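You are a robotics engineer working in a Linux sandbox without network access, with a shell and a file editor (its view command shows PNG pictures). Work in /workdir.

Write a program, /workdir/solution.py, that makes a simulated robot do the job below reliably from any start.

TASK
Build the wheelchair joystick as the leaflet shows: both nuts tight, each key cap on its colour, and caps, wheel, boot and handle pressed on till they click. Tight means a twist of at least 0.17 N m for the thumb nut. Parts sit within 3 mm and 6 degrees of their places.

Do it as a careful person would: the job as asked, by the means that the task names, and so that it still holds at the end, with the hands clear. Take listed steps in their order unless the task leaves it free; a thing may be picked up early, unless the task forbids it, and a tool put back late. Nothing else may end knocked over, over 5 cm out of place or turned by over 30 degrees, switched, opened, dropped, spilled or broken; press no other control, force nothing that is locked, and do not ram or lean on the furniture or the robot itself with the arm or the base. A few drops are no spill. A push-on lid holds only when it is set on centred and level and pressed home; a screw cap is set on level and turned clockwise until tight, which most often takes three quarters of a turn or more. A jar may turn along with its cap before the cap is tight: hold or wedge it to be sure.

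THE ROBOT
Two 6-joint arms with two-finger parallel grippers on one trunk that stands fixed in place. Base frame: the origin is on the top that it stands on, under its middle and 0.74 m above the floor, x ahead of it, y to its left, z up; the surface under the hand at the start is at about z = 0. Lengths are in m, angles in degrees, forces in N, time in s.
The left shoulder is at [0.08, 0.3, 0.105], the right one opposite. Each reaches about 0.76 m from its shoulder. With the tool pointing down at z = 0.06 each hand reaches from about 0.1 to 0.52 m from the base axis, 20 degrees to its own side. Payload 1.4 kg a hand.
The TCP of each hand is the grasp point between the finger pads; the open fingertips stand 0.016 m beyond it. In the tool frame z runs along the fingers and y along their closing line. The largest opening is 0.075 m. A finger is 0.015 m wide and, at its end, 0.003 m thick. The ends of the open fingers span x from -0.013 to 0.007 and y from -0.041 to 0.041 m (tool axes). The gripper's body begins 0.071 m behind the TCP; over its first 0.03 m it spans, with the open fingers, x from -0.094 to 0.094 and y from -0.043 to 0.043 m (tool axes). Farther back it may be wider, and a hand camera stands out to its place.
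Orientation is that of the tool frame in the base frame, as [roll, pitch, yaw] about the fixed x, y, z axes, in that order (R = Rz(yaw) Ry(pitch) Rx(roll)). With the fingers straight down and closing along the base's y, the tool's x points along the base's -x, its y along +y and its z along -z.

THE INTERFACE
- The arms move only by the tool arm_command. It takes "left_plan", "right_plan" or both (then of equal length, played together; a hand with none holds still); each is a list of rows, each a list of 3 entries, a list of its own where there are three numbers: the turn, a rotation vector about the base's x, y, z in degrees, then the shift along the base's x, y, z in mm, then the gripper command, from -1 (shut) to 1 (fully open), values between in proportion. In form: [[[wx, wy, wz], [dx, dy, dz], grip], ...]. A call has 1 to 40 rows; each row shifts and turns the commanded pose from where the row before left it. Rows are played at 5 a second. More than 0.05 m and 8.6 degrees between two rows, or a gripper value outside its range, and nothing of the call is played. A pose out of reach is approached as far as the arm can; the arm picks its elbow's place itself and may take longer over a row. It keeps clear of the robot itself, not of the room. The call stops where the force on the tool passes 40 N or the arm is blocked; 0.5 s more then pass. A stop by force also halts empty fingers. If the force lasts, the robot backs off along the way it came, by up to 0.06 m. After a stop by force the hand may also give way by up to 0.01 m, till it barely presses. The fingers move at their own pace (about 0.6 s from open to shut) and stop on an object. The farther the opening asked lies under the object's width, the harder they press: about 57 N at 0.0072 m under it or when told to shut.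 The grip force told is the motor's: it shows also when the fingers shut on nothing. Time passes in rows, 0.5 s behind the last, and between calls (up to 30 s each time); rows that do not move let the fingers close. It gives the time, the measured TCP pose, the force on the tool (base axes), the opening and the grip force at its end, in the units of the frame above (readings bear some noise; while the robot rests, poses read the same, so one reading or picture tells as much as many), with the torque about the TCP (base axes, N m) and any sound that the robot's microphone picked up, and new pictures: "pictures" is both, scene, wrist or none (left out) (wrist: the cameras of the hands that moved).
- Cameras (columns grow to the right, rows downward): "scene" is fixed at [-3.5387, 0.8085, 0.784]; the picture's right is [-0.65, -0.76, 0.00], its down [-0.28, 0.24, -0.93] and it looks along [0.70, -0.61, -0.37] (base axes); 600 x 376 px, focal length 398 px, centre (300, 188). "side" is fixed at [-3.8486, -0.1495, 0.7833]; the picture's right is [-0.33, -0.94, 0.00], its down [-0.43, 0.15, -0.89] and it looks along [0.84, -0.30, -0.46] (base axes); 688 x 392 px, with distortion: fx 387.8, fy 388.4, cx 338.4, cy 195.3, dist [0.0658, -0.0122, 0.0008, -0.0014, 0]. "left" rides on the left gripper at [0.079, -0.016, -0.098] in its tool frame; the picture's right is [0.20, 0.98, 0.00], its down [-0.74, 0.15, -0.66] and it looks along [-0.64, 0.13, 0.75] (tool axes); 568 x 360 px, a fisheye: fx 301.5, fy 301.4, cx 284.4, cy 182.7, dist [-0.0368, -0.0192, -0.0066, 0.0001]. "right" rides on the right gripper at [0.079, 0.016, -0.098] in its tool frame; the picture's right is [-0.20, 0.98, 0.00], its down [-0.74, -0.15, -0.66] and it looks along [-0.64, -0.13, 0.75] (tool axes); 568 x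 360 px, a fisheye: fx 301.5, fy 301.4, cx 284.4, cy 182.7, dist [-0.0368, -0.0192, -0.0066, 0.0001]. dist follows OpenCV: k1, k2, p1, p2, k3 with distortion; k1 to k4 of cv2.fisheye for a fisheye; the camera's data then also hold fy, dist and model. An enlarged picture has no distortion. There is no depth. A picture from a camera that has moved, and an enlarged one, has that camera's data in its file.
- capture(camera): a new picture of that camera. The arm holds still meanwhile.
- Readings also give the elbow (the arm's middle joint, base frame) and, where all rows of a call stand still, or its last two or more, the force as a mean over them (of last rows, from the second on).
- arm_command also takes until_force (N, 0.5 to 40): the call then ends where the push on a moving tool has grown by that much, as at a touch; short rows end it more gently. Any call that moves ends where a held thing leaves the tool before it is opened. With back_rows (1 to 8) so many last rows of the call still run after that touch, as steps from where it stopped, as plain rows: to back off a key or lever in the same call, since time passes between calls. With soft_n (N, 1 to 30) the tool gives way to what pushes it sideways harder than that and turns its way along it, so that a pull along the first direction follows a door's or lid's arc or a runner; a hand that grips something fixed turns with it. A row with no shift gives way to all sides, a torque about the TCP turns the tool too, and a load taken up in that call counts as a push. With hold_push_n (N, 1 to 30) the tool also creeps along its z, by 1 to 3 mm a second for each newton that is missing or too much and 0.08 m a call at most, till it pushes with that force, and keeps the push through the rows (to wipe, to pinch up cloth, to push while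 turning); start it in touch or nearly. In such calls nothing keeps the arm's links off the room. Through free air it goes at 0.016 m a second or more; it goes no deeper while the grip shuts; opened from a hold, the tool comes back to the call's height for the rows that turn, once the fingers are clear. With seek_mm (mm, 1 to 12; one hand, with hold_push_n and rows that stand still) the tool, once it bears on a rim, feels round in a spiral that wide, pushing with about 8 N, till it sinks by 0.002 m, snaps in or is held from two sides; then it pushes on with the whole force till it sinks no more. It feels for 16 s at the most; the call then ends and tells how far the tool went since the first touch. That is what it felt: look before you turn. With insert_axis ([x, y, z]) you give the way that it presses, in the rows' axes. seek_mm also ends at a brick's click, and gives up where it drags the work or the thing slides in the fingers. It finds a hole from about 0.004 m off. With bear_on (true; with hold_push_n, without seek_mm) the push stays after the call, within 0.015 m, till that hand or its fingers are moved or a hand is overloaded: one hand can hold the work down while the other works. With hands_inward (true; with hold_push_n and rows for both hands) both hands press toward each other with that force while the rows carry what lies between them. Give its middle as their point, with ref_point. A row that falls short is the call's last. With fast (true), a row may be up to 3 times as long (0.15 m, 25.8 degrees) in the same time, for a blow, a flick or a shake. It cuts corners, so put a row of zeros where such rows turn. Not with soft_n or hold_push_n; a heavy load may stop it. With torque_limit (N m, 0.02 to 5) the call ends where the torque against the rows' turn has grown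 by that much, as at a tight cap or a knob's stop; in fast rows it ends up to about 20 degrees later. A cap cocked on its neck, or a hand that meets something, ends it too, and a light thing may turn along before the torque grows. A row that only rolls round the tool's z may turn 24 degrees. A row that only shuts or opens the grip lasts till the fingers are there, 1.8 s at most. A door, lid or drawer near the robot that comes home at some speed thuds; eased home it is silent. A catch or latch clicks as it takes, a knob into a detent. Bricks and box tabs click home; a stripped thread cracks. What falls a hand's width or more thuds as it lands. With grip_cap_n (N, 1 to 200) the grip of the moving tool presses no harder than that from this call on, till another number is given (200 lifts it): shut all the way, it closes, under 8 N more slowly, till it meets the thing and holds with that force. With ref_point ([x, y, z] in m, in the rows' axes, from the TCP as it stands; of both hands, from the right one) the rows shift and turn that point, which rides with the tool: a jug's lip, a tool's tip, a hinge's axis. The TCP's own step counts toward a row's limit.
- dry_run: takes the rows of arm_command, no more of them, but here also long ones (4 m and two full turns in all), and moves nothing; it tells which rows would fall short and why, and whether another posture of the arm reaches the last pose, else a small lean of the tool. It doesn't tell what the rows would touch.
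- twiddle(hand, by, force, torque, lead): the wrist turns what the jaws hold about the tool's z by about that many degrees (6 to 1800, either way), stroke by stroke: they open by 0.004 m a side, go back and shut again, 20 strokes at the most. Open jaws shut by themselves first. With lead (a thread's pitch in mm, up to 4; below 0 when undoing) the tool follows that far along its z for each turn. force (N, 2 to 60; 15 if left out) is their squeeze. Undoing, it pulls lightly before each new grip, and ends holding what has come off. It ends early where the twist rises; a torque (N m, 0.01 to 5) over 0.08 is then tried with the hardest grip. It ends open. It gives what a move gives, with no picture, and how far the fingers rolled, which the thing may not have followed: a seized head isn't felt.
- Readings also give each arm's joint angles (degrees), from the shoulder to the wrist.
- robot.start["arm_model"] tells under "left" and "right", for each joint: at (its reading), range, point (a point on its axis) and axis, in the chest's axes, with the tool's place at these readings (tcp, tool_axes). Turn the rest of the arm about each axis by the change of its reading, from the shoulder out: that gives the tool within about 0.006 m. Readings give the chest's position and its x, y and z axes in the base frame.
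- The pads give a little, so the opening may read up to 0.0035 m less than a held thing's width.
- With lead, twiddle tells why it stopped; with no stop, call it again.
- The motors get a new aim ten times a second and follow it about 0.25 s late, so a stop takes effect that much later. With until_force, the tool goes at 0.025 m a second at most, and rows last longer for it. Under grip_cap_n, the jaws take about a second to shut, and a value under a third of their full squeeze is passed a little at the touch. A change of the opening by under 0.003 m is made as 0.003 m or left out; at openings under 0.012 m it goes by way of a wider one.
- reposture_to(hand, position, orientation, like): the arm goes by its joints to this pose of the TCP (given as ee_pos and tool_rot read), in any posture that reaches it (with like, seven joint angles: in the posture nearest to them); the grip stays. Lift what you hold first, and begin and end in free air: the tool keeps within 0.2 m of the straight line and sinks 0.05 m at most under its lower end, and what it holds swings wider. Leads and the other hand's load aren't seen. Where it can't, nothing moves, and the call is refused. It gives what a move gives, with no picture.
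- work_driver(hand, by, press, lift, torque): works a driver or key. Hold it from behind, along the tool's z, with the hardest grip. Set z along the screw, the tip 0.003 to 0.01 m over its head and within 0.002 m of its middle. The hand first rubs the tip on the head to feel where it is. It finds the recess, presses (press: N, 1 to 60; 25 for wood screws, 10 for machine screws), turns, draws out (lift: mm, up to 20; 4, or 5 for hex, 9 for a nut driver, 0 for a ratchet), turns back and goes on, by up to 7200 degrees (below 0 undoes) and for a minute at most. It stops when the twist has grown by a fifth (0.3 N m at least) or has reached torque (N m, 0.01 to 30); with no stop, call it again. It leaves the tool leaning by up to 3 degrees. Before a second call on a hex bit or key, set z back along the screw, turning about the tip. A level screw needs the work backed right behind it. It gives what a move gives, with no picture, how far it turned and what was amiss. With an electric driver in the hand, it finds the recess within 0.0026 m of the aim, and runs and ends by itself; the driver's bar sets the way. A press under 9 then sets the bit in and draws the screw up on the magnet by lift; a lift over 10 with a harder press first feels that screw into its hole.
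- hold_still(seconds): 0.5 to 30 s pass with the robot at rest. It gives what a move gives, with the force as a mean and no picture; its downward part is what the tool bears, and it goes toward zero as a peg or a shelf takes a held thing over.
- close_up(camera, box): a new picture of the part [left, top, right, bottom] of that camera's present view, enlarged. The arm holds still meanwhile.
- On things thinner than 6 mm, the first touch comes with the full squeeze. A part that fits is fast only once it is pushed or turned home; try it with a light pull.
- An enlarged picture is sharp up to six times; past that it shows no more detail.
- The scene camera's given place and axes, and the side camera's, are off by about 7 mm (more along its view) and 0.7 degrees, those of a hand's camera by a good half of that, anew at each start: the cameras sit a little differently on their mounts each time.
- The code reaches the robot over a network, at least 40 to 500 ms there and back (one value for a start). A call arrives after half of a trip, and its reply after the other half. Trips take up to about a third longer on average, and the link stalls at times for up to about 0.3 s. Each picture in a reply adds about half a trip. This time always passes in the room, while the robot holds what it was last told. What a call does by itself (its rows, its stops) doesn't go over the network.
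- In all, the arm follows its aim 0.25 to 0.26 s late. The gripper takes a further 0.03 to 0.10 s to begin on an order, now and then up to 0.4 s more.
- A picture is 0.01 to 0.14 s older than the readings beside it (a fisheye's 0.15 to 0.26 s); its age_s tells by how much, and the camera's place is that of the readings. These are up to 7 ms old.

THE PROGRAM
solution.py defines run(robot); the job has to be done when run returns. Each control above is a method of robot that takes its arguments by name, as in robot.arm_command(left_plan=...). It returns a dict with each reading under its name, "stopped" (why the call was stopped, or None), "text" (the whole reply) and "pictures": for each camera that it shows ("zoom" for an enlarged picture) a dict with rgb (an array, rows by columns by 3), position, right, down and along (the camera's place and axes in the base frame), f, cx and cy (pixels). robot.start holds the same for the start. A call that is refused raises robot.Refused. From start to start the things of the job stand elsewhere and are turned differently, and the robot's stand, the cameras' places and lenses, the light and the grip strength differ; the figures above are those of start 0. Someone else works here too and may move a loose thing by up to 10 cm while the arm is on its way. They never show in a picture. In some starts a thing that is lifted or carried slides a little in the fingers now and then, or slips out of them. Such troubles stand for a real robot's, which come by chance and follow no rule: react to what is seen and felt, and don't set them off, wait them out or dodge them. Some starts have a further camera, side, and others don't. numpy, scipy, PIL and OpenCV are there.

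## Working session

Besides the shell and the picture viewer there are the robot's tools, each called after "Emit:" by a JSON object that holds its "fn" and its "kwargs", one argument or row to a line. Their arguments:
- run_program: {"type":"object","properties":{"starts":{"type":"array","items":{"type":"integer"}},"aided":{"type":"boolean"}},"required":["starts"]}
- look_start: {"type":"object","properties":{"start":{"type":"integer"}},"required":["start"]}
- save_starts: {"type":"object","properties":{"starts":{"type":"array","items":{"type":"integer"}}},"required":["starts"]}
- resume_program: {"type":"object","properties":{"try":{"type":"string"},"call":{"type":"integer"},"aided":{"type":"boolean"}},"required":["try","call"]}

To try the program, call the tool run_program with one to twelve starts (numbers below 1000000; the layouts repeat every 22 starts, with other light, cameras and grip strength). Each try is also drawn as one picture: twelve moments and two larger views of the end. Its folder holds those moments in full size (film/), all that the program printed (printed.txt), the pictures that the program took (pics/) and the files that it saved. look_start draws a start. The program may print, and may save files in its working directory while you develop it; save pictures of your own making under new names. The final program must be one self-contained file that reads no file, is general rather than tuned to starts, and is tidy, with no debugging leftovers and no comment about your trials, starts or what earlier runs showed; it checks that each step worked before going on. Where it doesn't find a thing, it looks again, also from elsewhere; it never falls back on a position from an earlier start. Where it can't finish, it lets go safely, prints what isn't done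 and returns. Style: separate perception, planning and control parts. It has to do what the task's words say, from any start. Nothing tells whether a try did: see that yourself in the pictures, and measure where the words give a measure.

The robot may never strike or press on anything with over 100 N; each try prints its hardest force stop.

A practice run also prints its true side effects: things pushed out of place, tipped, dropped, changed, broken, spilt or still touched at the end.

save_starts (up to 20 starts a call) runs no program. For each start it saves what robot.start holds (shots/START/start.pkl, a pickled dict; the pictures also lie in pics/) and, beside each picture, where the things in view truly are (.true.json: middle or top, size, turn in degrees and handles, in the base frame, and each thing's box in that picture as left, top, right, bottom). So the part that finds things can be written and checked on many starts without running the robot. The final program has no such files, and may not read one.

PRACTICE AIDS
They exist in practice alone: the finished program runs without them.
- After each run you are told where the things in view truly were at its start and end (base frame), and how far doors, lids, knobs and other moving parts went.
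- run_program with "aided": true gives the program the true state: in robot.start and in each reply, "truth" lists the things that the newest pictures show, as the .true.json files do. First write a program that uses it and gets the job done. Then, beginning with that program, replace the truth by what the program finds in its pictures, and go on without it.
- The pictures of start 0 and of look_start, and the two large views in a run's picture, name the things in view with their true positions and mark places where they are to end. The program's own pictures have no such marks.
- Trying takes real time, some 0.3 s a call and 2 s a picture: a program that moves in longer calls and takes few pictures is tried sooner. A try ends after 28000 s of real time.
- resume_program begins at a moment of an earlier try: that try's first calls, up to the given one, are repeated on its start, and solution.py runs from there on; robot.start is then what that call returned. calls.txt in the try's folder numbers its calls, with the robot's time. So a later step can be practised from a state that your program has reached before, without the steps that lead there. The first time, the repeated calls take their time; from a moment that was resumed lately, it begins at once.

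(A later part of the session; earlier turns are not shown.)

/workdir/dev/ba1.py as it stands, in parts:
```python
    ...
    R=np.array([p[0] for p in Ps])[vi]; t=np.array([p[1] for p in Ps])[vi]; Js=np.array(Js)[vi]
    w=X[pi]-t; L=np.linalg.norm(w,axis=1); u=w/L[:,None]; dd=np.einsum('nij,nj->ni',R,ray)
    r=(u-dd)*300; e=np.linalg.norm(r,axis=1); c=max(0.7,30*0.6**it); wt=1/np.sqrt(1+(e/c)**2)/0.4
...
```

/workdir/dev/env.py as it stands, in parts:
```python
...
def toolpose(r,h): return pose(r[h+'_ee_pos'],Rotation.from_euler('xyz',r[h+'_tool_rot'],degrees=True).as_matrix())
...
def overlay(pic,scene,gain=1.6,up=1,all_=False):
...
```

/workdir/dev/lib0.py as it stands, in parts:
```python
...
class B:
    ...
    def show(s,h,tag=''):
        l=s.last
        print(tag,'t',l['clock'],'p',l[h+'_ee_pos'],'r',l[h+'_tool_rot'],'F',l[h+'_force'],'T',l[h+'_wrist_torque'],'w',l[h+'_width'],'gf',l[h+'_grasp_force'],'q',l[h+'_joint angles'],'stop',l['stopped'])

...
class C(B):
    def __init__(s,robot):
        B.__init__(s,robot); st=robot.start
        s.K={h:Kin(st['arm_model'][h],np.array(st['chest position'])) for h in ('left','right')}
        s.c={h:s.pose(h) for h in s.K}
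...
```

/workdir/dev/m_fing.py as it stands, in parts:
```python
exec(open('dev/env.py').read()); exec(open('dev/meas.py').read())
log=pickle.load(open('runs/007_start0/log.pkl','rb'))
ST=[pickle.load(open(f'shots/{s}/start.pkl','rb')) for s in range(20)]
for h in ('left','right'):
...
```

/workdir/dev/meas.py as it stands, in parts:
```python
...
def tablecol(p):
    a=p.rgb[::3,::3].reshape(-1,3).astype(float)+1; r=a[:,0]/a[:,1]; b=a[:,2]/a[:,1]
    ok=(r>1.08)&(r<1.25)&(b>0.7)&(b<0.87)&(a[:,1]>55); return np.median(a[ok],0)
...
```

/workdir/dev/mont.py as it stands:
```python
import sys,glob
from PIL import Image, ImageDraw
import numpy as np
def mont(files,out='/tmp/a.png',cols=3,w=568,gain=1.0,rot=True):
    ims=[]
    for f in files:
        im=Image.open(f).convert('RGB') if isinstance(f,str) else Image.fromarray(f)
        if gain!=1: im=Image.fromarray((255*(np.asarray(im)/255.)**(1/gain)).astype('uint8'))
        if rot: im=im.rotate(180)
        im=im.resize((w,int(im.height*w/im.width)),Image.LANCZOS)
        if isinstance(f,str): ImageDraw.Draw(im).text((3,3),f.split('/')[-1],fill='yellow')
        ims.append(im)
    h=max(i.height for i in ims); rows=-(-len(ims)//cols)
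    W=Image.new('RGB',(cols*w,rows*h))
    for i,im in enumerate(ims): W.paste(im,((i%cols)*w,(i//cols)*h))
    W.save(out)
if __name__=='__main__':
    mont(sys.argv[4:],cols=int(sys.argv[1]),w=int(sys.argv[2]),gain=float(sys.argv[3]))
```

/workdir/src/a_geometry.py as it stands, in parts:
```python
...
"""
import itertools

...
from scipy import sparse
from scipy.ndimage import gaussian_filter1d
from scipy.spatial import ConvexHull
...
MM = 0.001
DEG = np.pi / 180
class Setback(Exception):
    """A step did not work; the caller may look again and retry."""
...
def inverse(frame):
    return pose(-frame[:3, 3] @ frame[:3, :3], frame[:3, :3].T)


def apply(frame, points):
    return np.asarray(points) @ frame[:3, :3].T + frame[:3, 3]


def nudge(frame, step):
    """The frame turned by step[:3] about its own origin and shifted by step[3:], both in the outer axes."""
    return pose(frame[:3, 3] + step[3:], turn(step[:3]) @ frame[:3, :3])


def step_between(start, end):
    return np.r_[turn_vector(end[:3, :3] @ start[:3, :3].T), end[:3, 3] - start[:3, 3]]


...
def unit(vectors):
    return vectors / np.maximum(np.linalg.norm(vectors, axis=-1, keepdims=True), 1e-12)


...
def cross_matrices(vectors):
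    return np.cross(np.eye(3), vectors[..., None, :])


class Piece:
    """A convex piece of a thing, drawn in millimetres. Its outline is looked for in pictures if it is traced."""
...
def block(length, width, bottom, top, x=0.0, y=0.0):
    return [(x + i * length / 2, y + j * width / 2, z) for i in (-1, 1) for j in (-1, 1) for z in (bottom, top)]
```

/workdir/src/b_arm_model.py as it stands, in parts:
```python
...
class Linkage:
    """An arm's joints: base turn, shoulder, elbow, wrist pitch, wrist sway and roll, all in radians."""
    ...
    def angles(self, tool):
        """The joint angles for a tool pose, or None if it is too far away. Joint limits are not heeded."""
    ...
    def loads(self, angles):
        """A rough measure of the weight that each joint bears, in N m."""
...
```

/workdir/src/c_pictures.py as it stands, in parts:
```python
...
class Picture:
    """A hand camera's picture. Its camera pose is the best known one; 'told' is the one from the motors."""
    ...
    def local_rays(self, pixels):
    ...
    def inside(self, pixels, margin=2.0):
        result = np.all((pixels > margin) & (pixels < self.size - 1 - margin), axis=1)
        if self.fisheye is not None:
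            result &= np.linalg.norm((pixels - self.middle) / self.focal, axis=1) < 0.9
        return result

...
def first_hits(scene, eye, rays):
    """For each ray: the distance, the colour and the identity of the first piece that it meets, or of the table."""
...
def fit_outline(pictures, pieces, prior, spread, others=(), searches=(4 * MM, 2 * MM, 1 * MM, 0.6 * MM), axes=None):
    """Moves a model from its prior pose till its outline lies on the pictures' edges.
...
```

View /workdir/start0/pics/000_right.png

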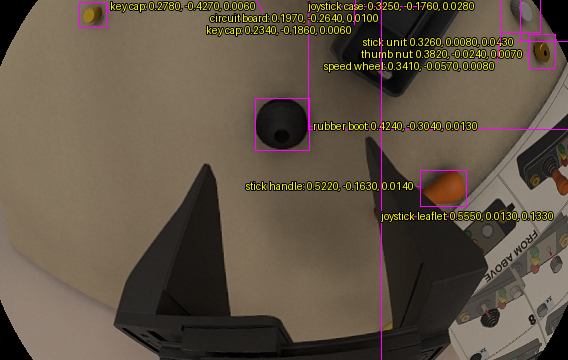

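View /workdir/start0/pics/000_side.png

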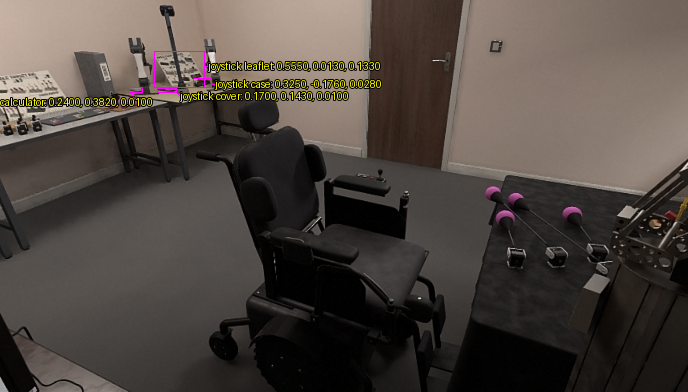

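```bash
cd /workdir && cat > /tmp/v.py <<'E'
exec(open('dev/env.py').read())
log=pickle.load(open('runs/007_start0/log.pkl','rb'))
P=lambda i:list(log[i][1]['pictures'].values())[0]['rgb']
mont([P(i) for i in (14,15,17,18,23,24,26,27,29,30,32,33)],cols=4,w=500,gain=1.9,out='/tmp/a.png')
mont([P(i) for i in (35,37,39,41,42,44,45,53,55,57,59,61)],cols=4,w=500,gain=1.7,out='/tmp/b.png')
for o in log[0][1]['truth']: print(o)
E
python3 /tmp/v.py
```

```text
{'name': 'joystick case', 'centre': [0.325, -0.176, 0.028], 'size': [0.18, 0.056, 0.055], 'yaw': -42.0, 'tilt': 0, 'foot_top_z': [0.0, 0.055]}
{'name': 'stick unit', 'centre': [0.326, 0.008, 0.043], 'size': [0.032, 0.032, 0.086], 'yaw': -148.0, 'tilt': 0, 'foot_top_z': [0.0, 0.086]}
{'name': 'circuit board', 'centre': [0.197, -0.264, 0.01], 'size': [0.058, 0.042, 0.02], 'yaw': -77.0, 'tilt': 0, 'foot_top_z': [0.0, 0.02]}
{'name': 'joystick cover', 'centre': [0.17, 0.143, 0.01], 'size': [0.18, 0.056, 0.019], 'yaw': 47.0, 'tilt': 0, 'foot_top_z': [0.0, 0.019]}
{'name': 'thumb nut', 'centre': [0.382, -0.024, 0.007], 'size': [0.021, 0.022, 0.013], 'yaw': 34.0, 'tilt': 0, 'foot_top_z': [0.0, 0.013]}
{'name': 'key cap', 'centre': [0.542, -0.228, 0.006], 'size': [0.014, 0.014, 0.012], 'yaw': -103.0, 'tilt': 0, 'foot_top_z': [0.0, 0.012]}
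{'name': 'key cap', 'centre': [0.278, -0.427, 0.006], 'size': [0.014, 0.014, 0.012], 'yaw': 45.0, 'tilt': 0, 'foot_top_z': [0.0, 0.012]}
{'name': 'key cap', 'centre': [0.234, -0.186, 0.006], 'size': [0.014, 0.014, 0.012], 'yaw': -28.0, 'tilt': 0, 'foot_top_z': [0.0, 0.012]}
{'name': 'speed wheel', 'centre': [0.341, -0.057, 0.008], 'size': [0.022, 0.022, 0.016], 'yaw': -101.0, 'tilt': 0, 'foot_top_z': [0.0, 0.017]}
{'name': 'rubber boot', 'centre': [0.424, -0.304, 0.013], 'size': [0.041, 0.041, 0.026], 'yaw': 68.0, 'tilt': 0, 'foot_top_z': [0.0, 0.026]}
{'name': 'stick handle', 'centre': [0.522, -0.163, 0.014], 'size': [0.032, 0.032, 0.05], 'yaw': -64.0, 'tilt': 79, 'foot_top_z': [-0.006, 0.035]}
{'name': 'calculator', 'centre': [0.24, 0.382, 0.01], 'size': [0.1, 0.145, 0.02], 'yaw': -53.0, 'tilt': 0, 'foot_top_z': [0.0, 0.02]}
{'name': 'joystick leaflet', 'centre': [0.555, 0.013, 0.133], 'size': [0.42, 0.193, 0.265], 'yaw': -47.0, 'tilt': 0, 'foot_top_z': [0.0, 0.265]}
```

View /tmp/a.png

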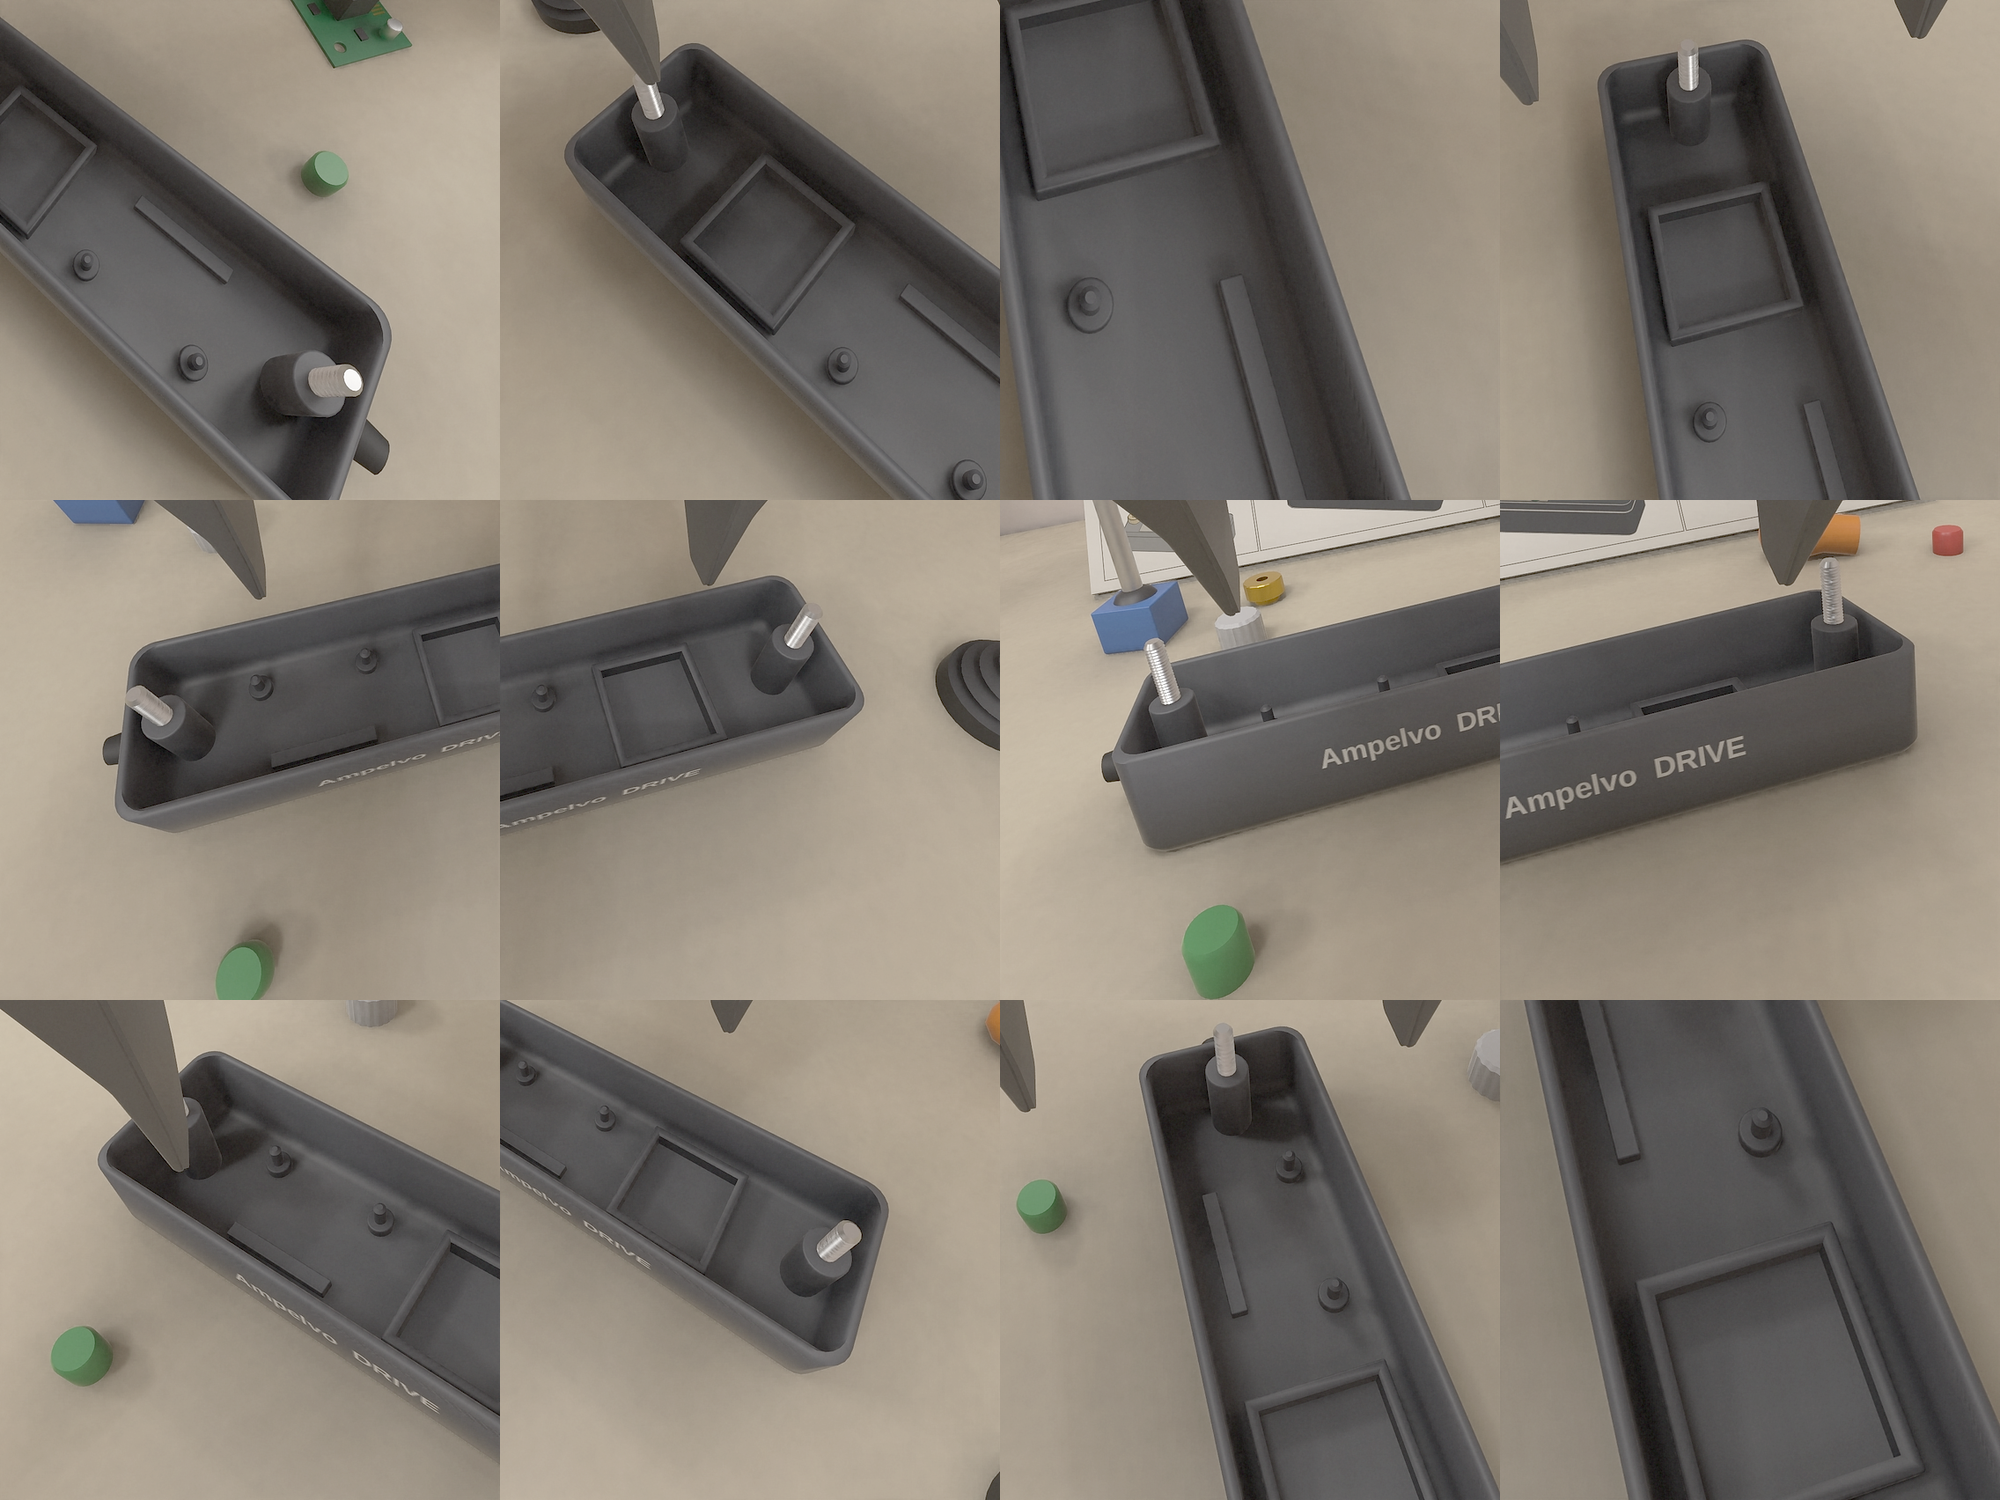

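View /tmp/b.png

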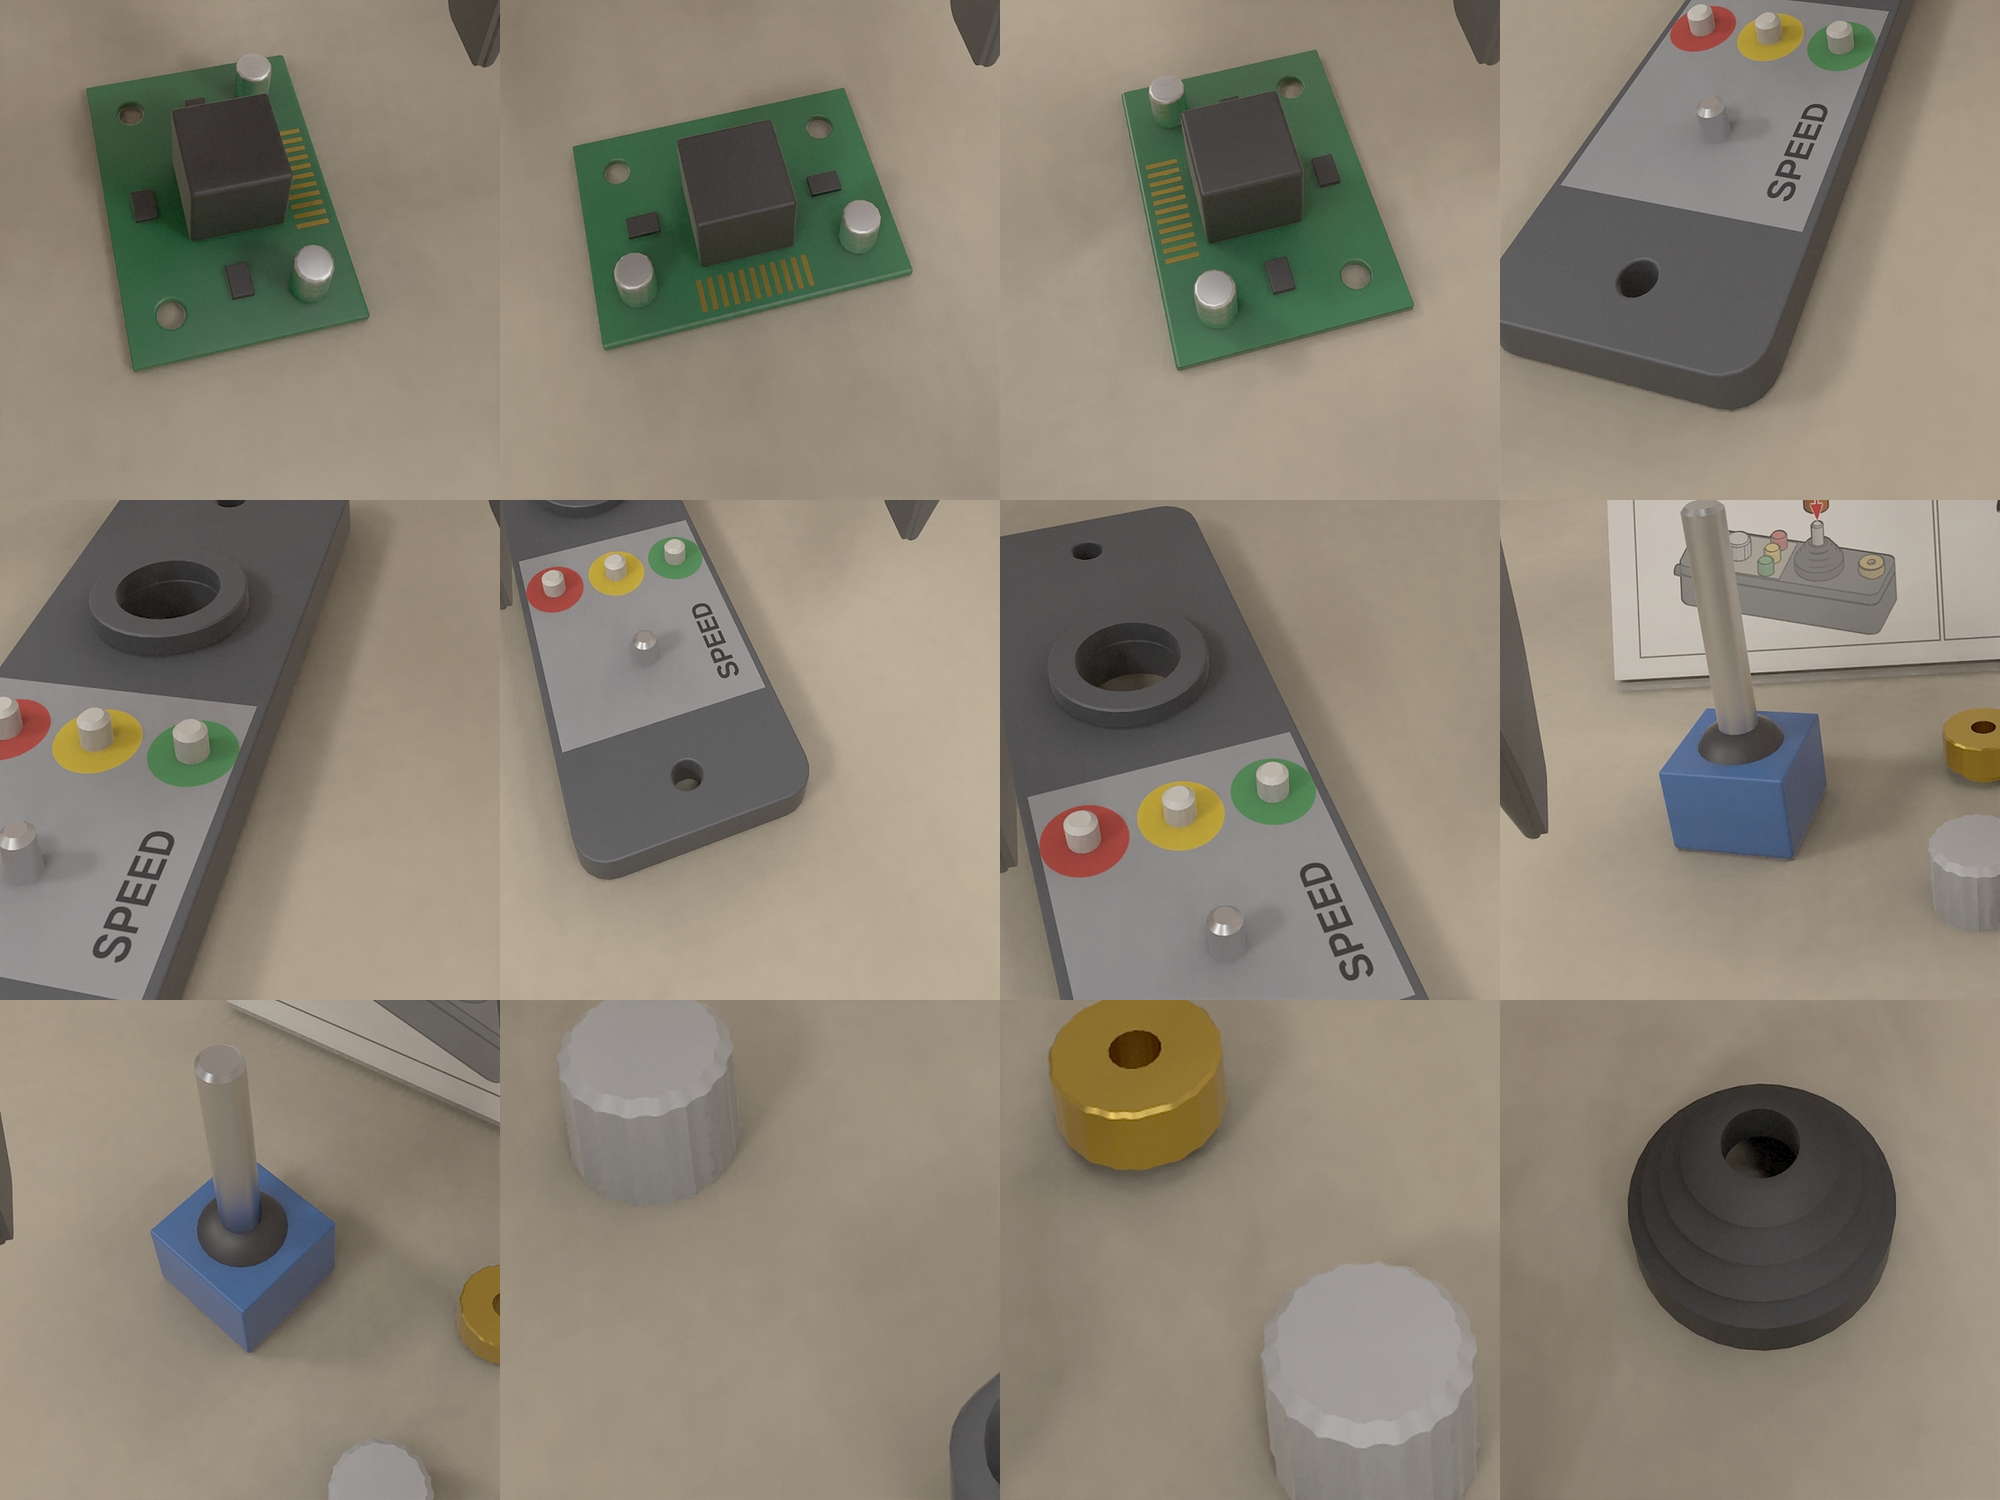

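```bash
cd /workdir && cat > /tmp/v.py <<'E'
exec(open('dev/env.py').read())
ST=[pickle.load(open(f'shots/{s}/start.pkl','rb')) for s in range(20)]
U=np.repeat([DEG,MM],3)
print({k:v for k,v in ST[0]['pictures']['right'].items() if k!='rgb'})
print([k for k in ST[0]]); print(ST[0]['arm_model']['right'])
for h in ('left','right'):
    Ms=[inverse(toolpose(s,h))@Picture(s['pictures'][h]).told for s in ST]; D=np.array([step_between(Ms[0],m)/U for m in Ms]); print(h,Ms[0][:3,3]*1000,D.mean(0),D.std(0))
    L=[Linkage(s['arm_model'][h],np.array(s['chest position'])) for s in ST]
    print(np.std([l.base for l in L],0)*1000,np.mean([l.base for l in L],0)*1000, np.std([l.wrist for l in L],0)*1000, np.std([[l.upper,l.fore,l.drop,l.shoulder,l.crank] for l in L],0)*1000)
log=pickle.load(open('runs/007_start0/log.pkl','rb')); h='right'
st=log[0][1]; lk=Linkage(st['arm_model'][h],np.array(st['chest position']))
M=inverse(toolpose(st,h))@Picture(st['pictures'][h]).told
for i in list(range(10,40)):
    tag,r,a=log[i]; p=Picture(list(r['pictures'].values())[0]); T=toolpose(a,h)
    q=np.array(a[h+'_joint angles'])[[0,1,3,4,5,6]]
    print(i,tag[:8],step_between(T,p.told@inverse(M))/U if p.fisheye is not None else (p.told[:3,3]-apply(T,M[:3,3]))*1000, (lk.angles(T)/DEG-q*[-1,1,1,1,1,1]) if p.fisheye is not None else '')
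print(log[13][2]['text']); print(log[13][1]['text']); print(log[14][1]['text']);print({k:v for k,v in log[14][1]['pictures']['zoom'].items() if k!='rgb'})
E
python3 /tmp/v.py | cut -c1-1500
```

```text
{'position': array([ 0.32, -0.28,  0.22]), 'right': array([ 0.2 ,  0.98, -0.  ]), 'down': array([ 0.76, -0.15,  0.64]), 'along': array([ 0.62, -0.13, -0.77]), 'f': 301.5, 'cx': 284.4, 'cy': 182.7, 'fy': 301.4, 'dist': array([-0.04, -0.02, -0.01,  0.  ]), 'model': 'fisheye', 'age_s': 0.235}
['stopped', 'text', 'clock', 'left_ee_pos', 'left_tool_rot', 'left_force', 'left_wrist_torque', 'left_width', 'left_grasp_force', 'left_joint angles', 'left_elbow', 'right_ee_pos', 'right_tool_rot', 'right_force', 'right_wrist_torque', 'right_width', 'right_grasp_force', 'right_joint angles', 'right_elbow', 'chest position', 'chest axes', 'pictures', 'arm_model']
{'at': [0.39, 26.44, 0.0, 73.58, 81.65, 89.77, 0.33], 'range': [[-148.0, 173.0], [-88.0, 118.0], [0.0, 0.0], [2.0, 175.0], [-88.0, 88.0], [2.0, 178.0], [-118.0, 118.0]], 'point': [[0.06, -0.3, -0.0409], [0.08, -0.2998, 0.0], [0.08, -0.2998, 0.0], [0.1975, -0.299, 0.2364], [0.4492, -0.2973, 0.2529], [0.4866, -0.2971, 0.1778], [0.446, -0.2972, 0.1437]], 'axis': [[0.0, 0.0, 1.0], [-0.0068, 1.0, 0.0], [0.0, 0.0, 0.0], [-0.0068, 1.0, 0.0], [-0.0068, 1.0, 0.0], [-0.9996, -0.0068, 0.029], [-0.0291, 0.0038, -0.9996]], 'slides': [False, False, False, False, False, False, False], 'tcp': [0.3983, -0.2968, 0.014], 'tool_axes': [[-0.9996, -0.0009, 0.029], [-0.0008, 1.0, 0.0038], [-0.0291, 0.0038, -0.9996]]}
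left [ 78.79 -15.91 -97.82] [-0.14  0.08  0.04 -0.28 -0.31  0.02] [0.06 0.05 0.06 0.27 0.4  0.19]
[0.09 0.13 0.1 ] [ 60.03 300.   104.99] [0.04 0.   0.04] [0.03 0.05 0.04 0.02 0.23]
right [ 78.3   16.07 -97.46] [-0.11  0.09  0.02  0.23  0.09  0.42] [0.06 0.05 0.05 0.45 0.34 0.53]
[0.09 0.13 0.1 ] [  60.03 -300.    104.99] [0.05 0.   0.03] [0.03 0.04 0.05 0.   0.19]
10 fing [0.03 0.01 0.04 0.23 0.15 0.14] [-60.    -0.04   0.08  -0.04 -89.8   -0.1 ]
11 fing [0.21 0.06 0.17] 
12 fing [0.21 0.06 0.17] 
13 joystick [-0.02 -0.09  0.02  0.89 -0.04 -0.34] [ 20.78  -0.13  -0.01   0.04 -90.    -0.02]
14 joystick [ 0.71 -0.01 -0.46] 
15 joystick [ 0.71 -0.01 -0.46] 
16 joystick [ 0.   -0.05  0.01 -0.06  0.   -0.15] [ 23.53   0.03  -0.11   0.07 -90.36  -0.07]
17 joystick [-0.15 -0.01 -0.19] 
18 joystick [-0.15 -0.01 -0.19] 
19 joystick [-0.03  0.03  0.08 -0.17 -0.06 -0.15] [ 41.21  -0.02   0.05  -0.   -90.34   0.01]
20 joystick [-0.14 -0.12 -0.12] 
21 joystick [-0.14 -0.12 -0.12] 
22 joystick [-0.11  0.07  0.03 -0.44 -0.49 -0.43] [ 58.12   0.03  -0.06  -0.01 -90.16  -0.08]
23 joystick [-0.31 -0.33 -0.26] 
24 joystick [-0.31 -0.33 -0.26] 
25 joystick [-0.13  0.09  0.1  -0.22 -0.57 -0.74] [ 21.71  -0.07  -0.06   0.07 -49.41  -0.06]
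26 joystick [-0.03 -0.64 -0.43] 
27 joystick [-0.03 -0.64 -0.43] 
28 joystick [-0.21  0.03 -0.    0.1  -0.96 -0.55] [ 68.17  -0.08  -0.05   0.1  -89.21  -0.03]
29 joystick [ 0.14 -0.6  -0.25] 
30 joystick [ 0.14 -0.6  -0.25] 
31 joystick [-0.23 -0.03  0.01  0.36 -1.14 -0.38] [ 82.93  -0.05   0.03   0.04 -89.64  -0.08]
32 joystick [ 0.33 -0.74 -0.1 ] 
33 joystick [ 0.23 -0.64 -0.1 ] 
34 circuit  [-0.03 -0.16  0.07  0.4   0.04 -0.06] [ -5.5    0.14  -0.08   0.01 -90.22  -0.1 ]
35 circuit  [ 0.03  0.09 -0.1 ] 
36 circuit  [-0.01  0.04  0.04 -0.01 -0.42 -0.24] [ 28.49   0.01  -0.05   0.14 -89.81   0.09]
37 circuit  [ 0.07 -0.47 -0.18] 
38 circuit  [-0.19  0.09  0.02  0.07 -0.96 -0.57] [ 63.17  -0.11   0.01   0.04 -89.81  -0.03]
39 circuit  [ 0.25 -0.64 -0.31] 
clock: 22.3
left_ee_pos: [0.2211, 0.2995, 0.15]
left_tool_rot: [-179.9, 0.1, -179.9]
left_force: [0.4, -0.3, 0.2]
left_mean force: [0.64, -0.39, 0.26]
left_wrist_torque: [0.02, -0.02, 0.0]
left_width: 0.075
left_grasp_force: 0.0
left_joint angles: [0.1, -14.4, 0.0, 111.4, 82.9, 89.9, 0.2]
left_elbow: [0.014, 0.3, 0.361]
right_ee_pos: [0.3298, -0.2057, 0.12]
right_tool_rot: [180.0, 0.0, 100.1]
right_force: [0.4, -0.4, 1.4]
right_mean force: [1.57, -0.27, 0.82]
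right_wrist_torque: [0.02, 0.01, 0.03]
right_width: 0.075
right_grasp_force: 0.0
right_joint angles: [10.4, 2.3, 0.0, 103.5, 74.3, 90.0, 90.3]
right_elbow: [0.0899, -0.2939, 0.3689]
right joints allow a turn about the tool's z of: [20.0, -220.0]
chest position: [0.0, 0.0002, 0.1048]
chest axes: [[1.0, 0.0, 0.0], [0.0, 1.0, 0.0], [0.0, 0.0, 1.0]]
taken
2.08 times; it has an f, cx and cy of its own
{'position': array([ 0.33, -0.13,  0.22]), 'right': array([ 1.  , -0.03,  0.  ]), 'down': array([-0.02, -0.75,  0.66]), 'along': array([-0.02, -0.66, -0.75]), 'f': 626.1, 'cx': 470.9, 'cy': 636.2, 'age_s': 0.216}
```

```bash
cd /workdir && cat >> src/b_arm_model.py <<'E'
class Calibration:
    """How an arm truly stands for given motor readings: joint offsets, sag under weight, and the camera's seat."""

    SAG = np.array([0.0, 0.05, 0.15, 0.6, 1.1, 0.0]) * DEG
    SPREAD = np.r_[np.full(6, 2.5 * DEG), np.array([0.001, 0.08, 0.12, 0.4, 0.6, 0.001]) * DEG]

    def __init__(self, linkage, mount):
        self.linkage = linkage
        self.told_mount = self.mount = self.seen_mount = mount
        self.mount_information = np.diag(np.repeat([0.4 * DEG, 4 * MM], 3) ** -2)
        self.values = np.zeros(12)

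    def error(self, angles):
        return self.values[:6] + (self.SAG + self.values[6:]) * self.linkage.loads(angles)

    def true_tool(self, angles):
        return self.linkage.tool(angles + self.error(angles))

    def motor_angles(self, tool):
        """The motor angles that bring the true tool to a pose, or None."""
        angles = self.linkage.angles(tool)
        return None if angles is None else angles - self.error(angles - self.values[:6])

    def angles_of(self, picture):
        return self.linkage.angles(picture.told @ inverse(self.told_mount))

    def place(self, picture):
        picture.camera = self.true_tool(self.angles_of(picture)) @ self.mount

    def camera_slopes(self, angles, play):
        """The camera's pose, and how it moves with the twelve values and with its seat."""
        tool, points, axes = self.linkage.joints(angles + self.error(angles) + play)
        camera = tool @ self.mount
        joints = np.c_[axes, np.cross(axes, camera[:3, 3] - points)].T
        return camera, np.c_[joints, joints * self.linkage.loads(angles), np.kron(np.eye(2), tool[:3, :3])]


E
cat > src/d_calibration.py <<'E'
# ======================================================================================================================
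# Perception: calibrating the arms from what their cameras see of the room
# ======================================================================================================================

def features(picture, hand):
    """Rays and descriptors of the picture's landmarks, leaving out those on the hand itself."""
    grey = cv2.cvtColor(picture.rgb, cv2.COLOR_RGB2GRAY)
    keys, descriptors = cv2.SIFT_create(900, contrastThreshold=0.012).detectAndCompute(grey, None)
    if not keys:
        return np.zeros((0, 3)), np.zeros((0, 128), np.float32)
    pixels = np.array([key.pt for key in keys]) - 0.25
    keep = picture.inside(pixels, 5)
    for offset in ((-8, 4), (8, 4), (0, 10)):
        keep &= np.isinf(first_hits([hand], picture.camera[:3, 3], picture.rays(pixels + offset))[0])
    return picture.local_rays(pixels[keep]), np.sqrt(descriptors / descriptors.sum(1, keepdims=True))[keep]


def matches(one, other):
    """The pairs of landmarks that two pictures share."""
    if min(len(one.marks), len(other.marks)) < 10:
        return []
    likeness = one.descriptors @ other.descriptors.T
    second, best = np.partition(likeness, -2, axis=1)[:, -2:].T
    i = np.flatnonzero(1 - best < 0.56 * (1 - second))
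    j = likeness.argmax(1)[i]
    planes = unit(np.cross(other.camera[:3, 3] - one.camera[:3, 3], one.marks[i] @ one.camera[:3, :3].T))
    likely = np.abs(np.sum(planes * (other.marks[j] @ other.camera[:3, :3].T), axis=1)) < 0.15
    i, j = i[likely], j[likely]
    if len(i) < 10:
        return []
    flat = [marks[:, :2] / marks[:, 2:] for marks in (one.marks[i], other.marks[j])]
    agreed = cv2.findEssentialMat(*flat, np.eye(3), cv2.RANSAC, 0.999, 0.003, 300)[1]
    return [] if agreed is None or agreed.sum() < 10 else np.c_[i, j][agreed[:, 0] > 0]


def tracks(pictures):
    """Landmarks seen in three pictures or more: their rough places, and (picture, landmark, ray) per sighting."""
    first = np.cumsum([0] + [len(picture.marks) for picture in pictures])
    pairs = [(0, 0)]
    for a, b in itertools.combinations(range(len(pictures)), 2):
        pairs += [(first[a] + i, first[b] + j) for i, j in matches(pictures[a], pictures[b])]
    graph = sparse.coo_matrix((np.ones(len(pairs)), np.transpose(pairs)), shape=(first[-1], first[-1]))
    label = connected_components(graph, directed=False)[1]
    view = np.repeat(np.arange(len(pictures)), np.diff(first))
    marks = np.concatenate([picture.marks for picture in pictures])
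    cameras = np.array([picture.camera for picture in pictures])
    points, sightings = [], []
    for members in (np.flatnonzero(label == k) for k in np.flatnonzero(np.bincount(label) >= 3)):
        eyes = cameras[view[members], :3, 3]
        rays = np.einsum("nij,nj->ni", cameras[view[members], :3, :3], marks[members])
        across = np.eye(3) - rays[:, :, None] * rays[:, None]
        point = np.linalg.solve(across.sum(0) + 1e-9 * np.eye(3), np.einsum("nij,nj->i", across, eyes))
        reach = np.linalg.norm(point - eyes, axis=1)
        if (len(set(view[members])) == len(members) and 0.15 < reach.min() < 1.2
                and np.linalg.norm(unit(point - eyes) - rays, axis=1).max() < 0.12):
            sightings += [(view[k], len(points), *marks[k]) for k in members]
            points.append(point)
    return np.reshape(points, (-1, 3)), np.reshape(sightings, (-1, 5))


def block_rows(blocks, columns, count):
    """A sparse matrix with one block in each block row."""
    shape = (len(blocks) * blocks.shape[1], count * blocks.shape[2])
    return sparse.bsr_matrix((blocks, columns, np.arange(len(blocks) + 1)), shape=shape).tocsr()


def calibrate(pictures):
    """Adjusts the arms' calibrations and the landmarks till all sightings agree. Gives the well-fixed landmarks."""
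    points, sightings = tracks(pictures)
    if len(points) < 25:
        raise Setback("too few landmarks in view to calibrate the arms")
    view, mark = sightings[:, :2].T.astype(int)
    arms = list(dict.fromkeys(picture.calibration for picture in pictures))
    angles = [picture.calibration.angles_of(picture) for picture in pictures]
    play, shared = np.zeros((len(pictures), 6)), 18 * len(arms)
    stiffness = block_diag(*(block_diag(np.diag(arm.SPREAD ** -2), arm.mount_information) for arm in arms),
                           np.eye(play.size) / (0.1 * DEG) ** 2)
    for round_ in range(24):
        slopes = np.zeros((len(pictures), 6, len(stiffness)))
        for k, picture in enumerate(pictures):
            picture.camera, own = picture.calibration.camera_slopes(angles[k], play[k])
            first = 18 * arms.index(picture.calibration)
            slopes[k, :, first:first + 18], slopes[k, :, shared + 6 * k:shared + 6 * k + 6] = own, own[:, :6]
        slopes = slopes.reshape(play.size, -1)
        cameras = np.array([picture.camera for picture in pictures])[view]
        rays = np.einsum("nij,nj->ni", cameras[:, :3, :3], sightings[:, 2:])
        offsets = points[mark] - cameras[:, :3, 3]
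        errors = np.linalg.norm(unit(offsets) - rays, axis=1)
        weights = 1 / np.sqrt(1 + (errors / max(0.0023, 0.1 * 0.6 ** round_)) ** 2) / 0.0015
        across = np.eye(3) - unit(offsets)[:, :, None] * unit(offsets)[:, None]
        across /= np.linalg.norm(offsets, axis=1)[:, None, None]
        by_view = block_rows(np.concatenate([cross_matrices(rays), -across], 2) * weights[:, None, None], view,
                             len(pictures))
        by_point = block_rows(across * weights[:, None, None], mark, len(points))
        residual = ((unit(offsets) - rays) * weights[:, None]).ravel()
        firmness = np.tile(10 * np.eye(3), (len(points), 1, 1))
        np.add.at(firmness, mark, across @ across * weights[:, None, None] ** 2)
        blur = np.sqrt(np.trace(np.linalg.inv(firmness), axis1=1, axis2=2))
        on_table = (round_ > 12) / (1 + (points[:, 2] / (1.5 * MM)) ** 2) ** 2 / (1.5 * MM) ** 2
        firmness[:, 2, 2] += on_table
        point_pull = by_point.T @ residual + np.outer(on_table * points[:, 2], (0, 0, 1)).ravel()
        give = block_rows(np.linalg.inv(firmness), np.arange(len(points)), len(points))
        coupling = by_view.T @ by_point
        information = slopes.T @ (by_view.T @ by_view - coupling @ give @ coupling.T).toarray() @ slopes + stiffness
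        state = np.r_[np.ravel([np.r_[arm.values, step_between(arm.seen_mount, arm.mount)] for arm in arms]),
                      play.ravel()]
        pull = slopes.T @ (by_view.T @ residual - coupling @ (give @ point_pull)) + stiffness @ state
        step = -np.linalg.solve(information, pull)
        points = points - (give @ (point_pull + coupling.T @ (slopes @ step))).reshape(-1, 3)
        play += step[shared:].reshape(-1, 6)
        for arm, own in zip(arms, step[:shared].reshape(-1, 18)):
            arm.values, arm.mount = arm.values + own[:12], nudge(arm.mount, own[12:])
    calibrate.debug = (np.linalg.inv(information), errors, play)  # DEBUG
    return points[(blur < 12 * MM) & (np.bincount(mark, errors < 0.004) >= 3)]


E
sed -i 's/^from scipy.ndimage import gaussian_filter1d/from scipy.linalg import block_diag\nfrom scipy.ndimage import gaussian_filter1d\nfrom scipy.sparse.csgraph import connected_components/' src/a_geometry.py
cat > src/b_models.py <<'E'
# ======================================================================================================================
# Part models. Colours are relative to the table top's.
# ======================================================================================================================

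TABLE = np.ones(3)
DARK = np.array([0.27, 0.30, 0.36])
OPEN = 75 * MM


@functools.lru_cache(maxsize=40)
def hand_model(opening):
    """The fingers and the gripper's body in the tool frame, for an opening in millimetres."""
    def level(z, back, front_thickness, back_thickness):
        face = 1.33 * (16 - z) / 50
        return [(back, face, z), (6, face, z), (6, front_thickness, z), (back, back_thickness, z)]

    tip = level(15.7, -5.3, 1.9, 1.5) + [(5.4, 1.6, 16)] + level(14.7, -6.3, 2.7, 2.5)
    levels = [tip, level(-10, -29.8, 7, 4.5), level(-25, -44, 13.3, 8), level(-46, -68, 22.7, 12),
              level(-72, -94, 24, 20)]
    pieces = [Piece([(x, side * (y + opening / 2), z) for x, y, z in levels[k] + levels[k + 1]], DARK, k < 3)
              for side in (-1, 1) for k in range(4)]
    return pieces + [Piece(block(104, 88, -130, -55, x=-42), DARK, False)]


E
sed -i 's/^import itertools/import functools\nimport itertools/' src/a_geometry.py
cat > /tmp/v.py <<'E'
exec(open('dev/env.py').read()); exec(open('dev/meas.py').read())
log=pickle.load(open('runs/007_start0/log.pkl','rb')); h='right'; st=log[0][1]
M=inverse(toolpose(st,h))@Picture(st['pictures'][h]).told
o=[]
for i,w in ((1,75),(4,49),(7,23),(10,0)):
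    p=Picture(log[i][1]['pictures'][h]); p.camera=M; p.table_colour=tablecol(p)
    f=fit_outline([p],hand_model(w),np.eye(4),[.3,.3,.3,5,5,5],searches=np.array([8,5,3,2,1])*MM); print(step_between(np.eye(4),f.pose)/np.repeat([DEG,MM],3),f.support)
    o.append(overlay(p,[(hand_model(w),f.pose)],gain=2.2,up=2,all_=True))
mont(o,cols=2,w=900,rot=False)
mont([log[i][1]['pictures'][list(log[i][1]['pictures'])[0]]['rgb'] for i in (73,74,76,77,79,80)],cols=3,w=500,gain=1.8,out='/tmp/b.png')
E
python3 /tmp/v.py
```

```text
[ 0.07  0.13 -0.04 -4.75  0.02  0.07] 0.905906005130999
[ 0.1   0.18  0.14 -4.69  0.12 -0.17] 0.9420430963683095
[-0.03  0.19  0.11 -3.41  0.48 -2.29] 0.9105532953664313
[-0.01  0.05 -0.02 -8.39 -0.55  1.86] 0.9491939122967631
```

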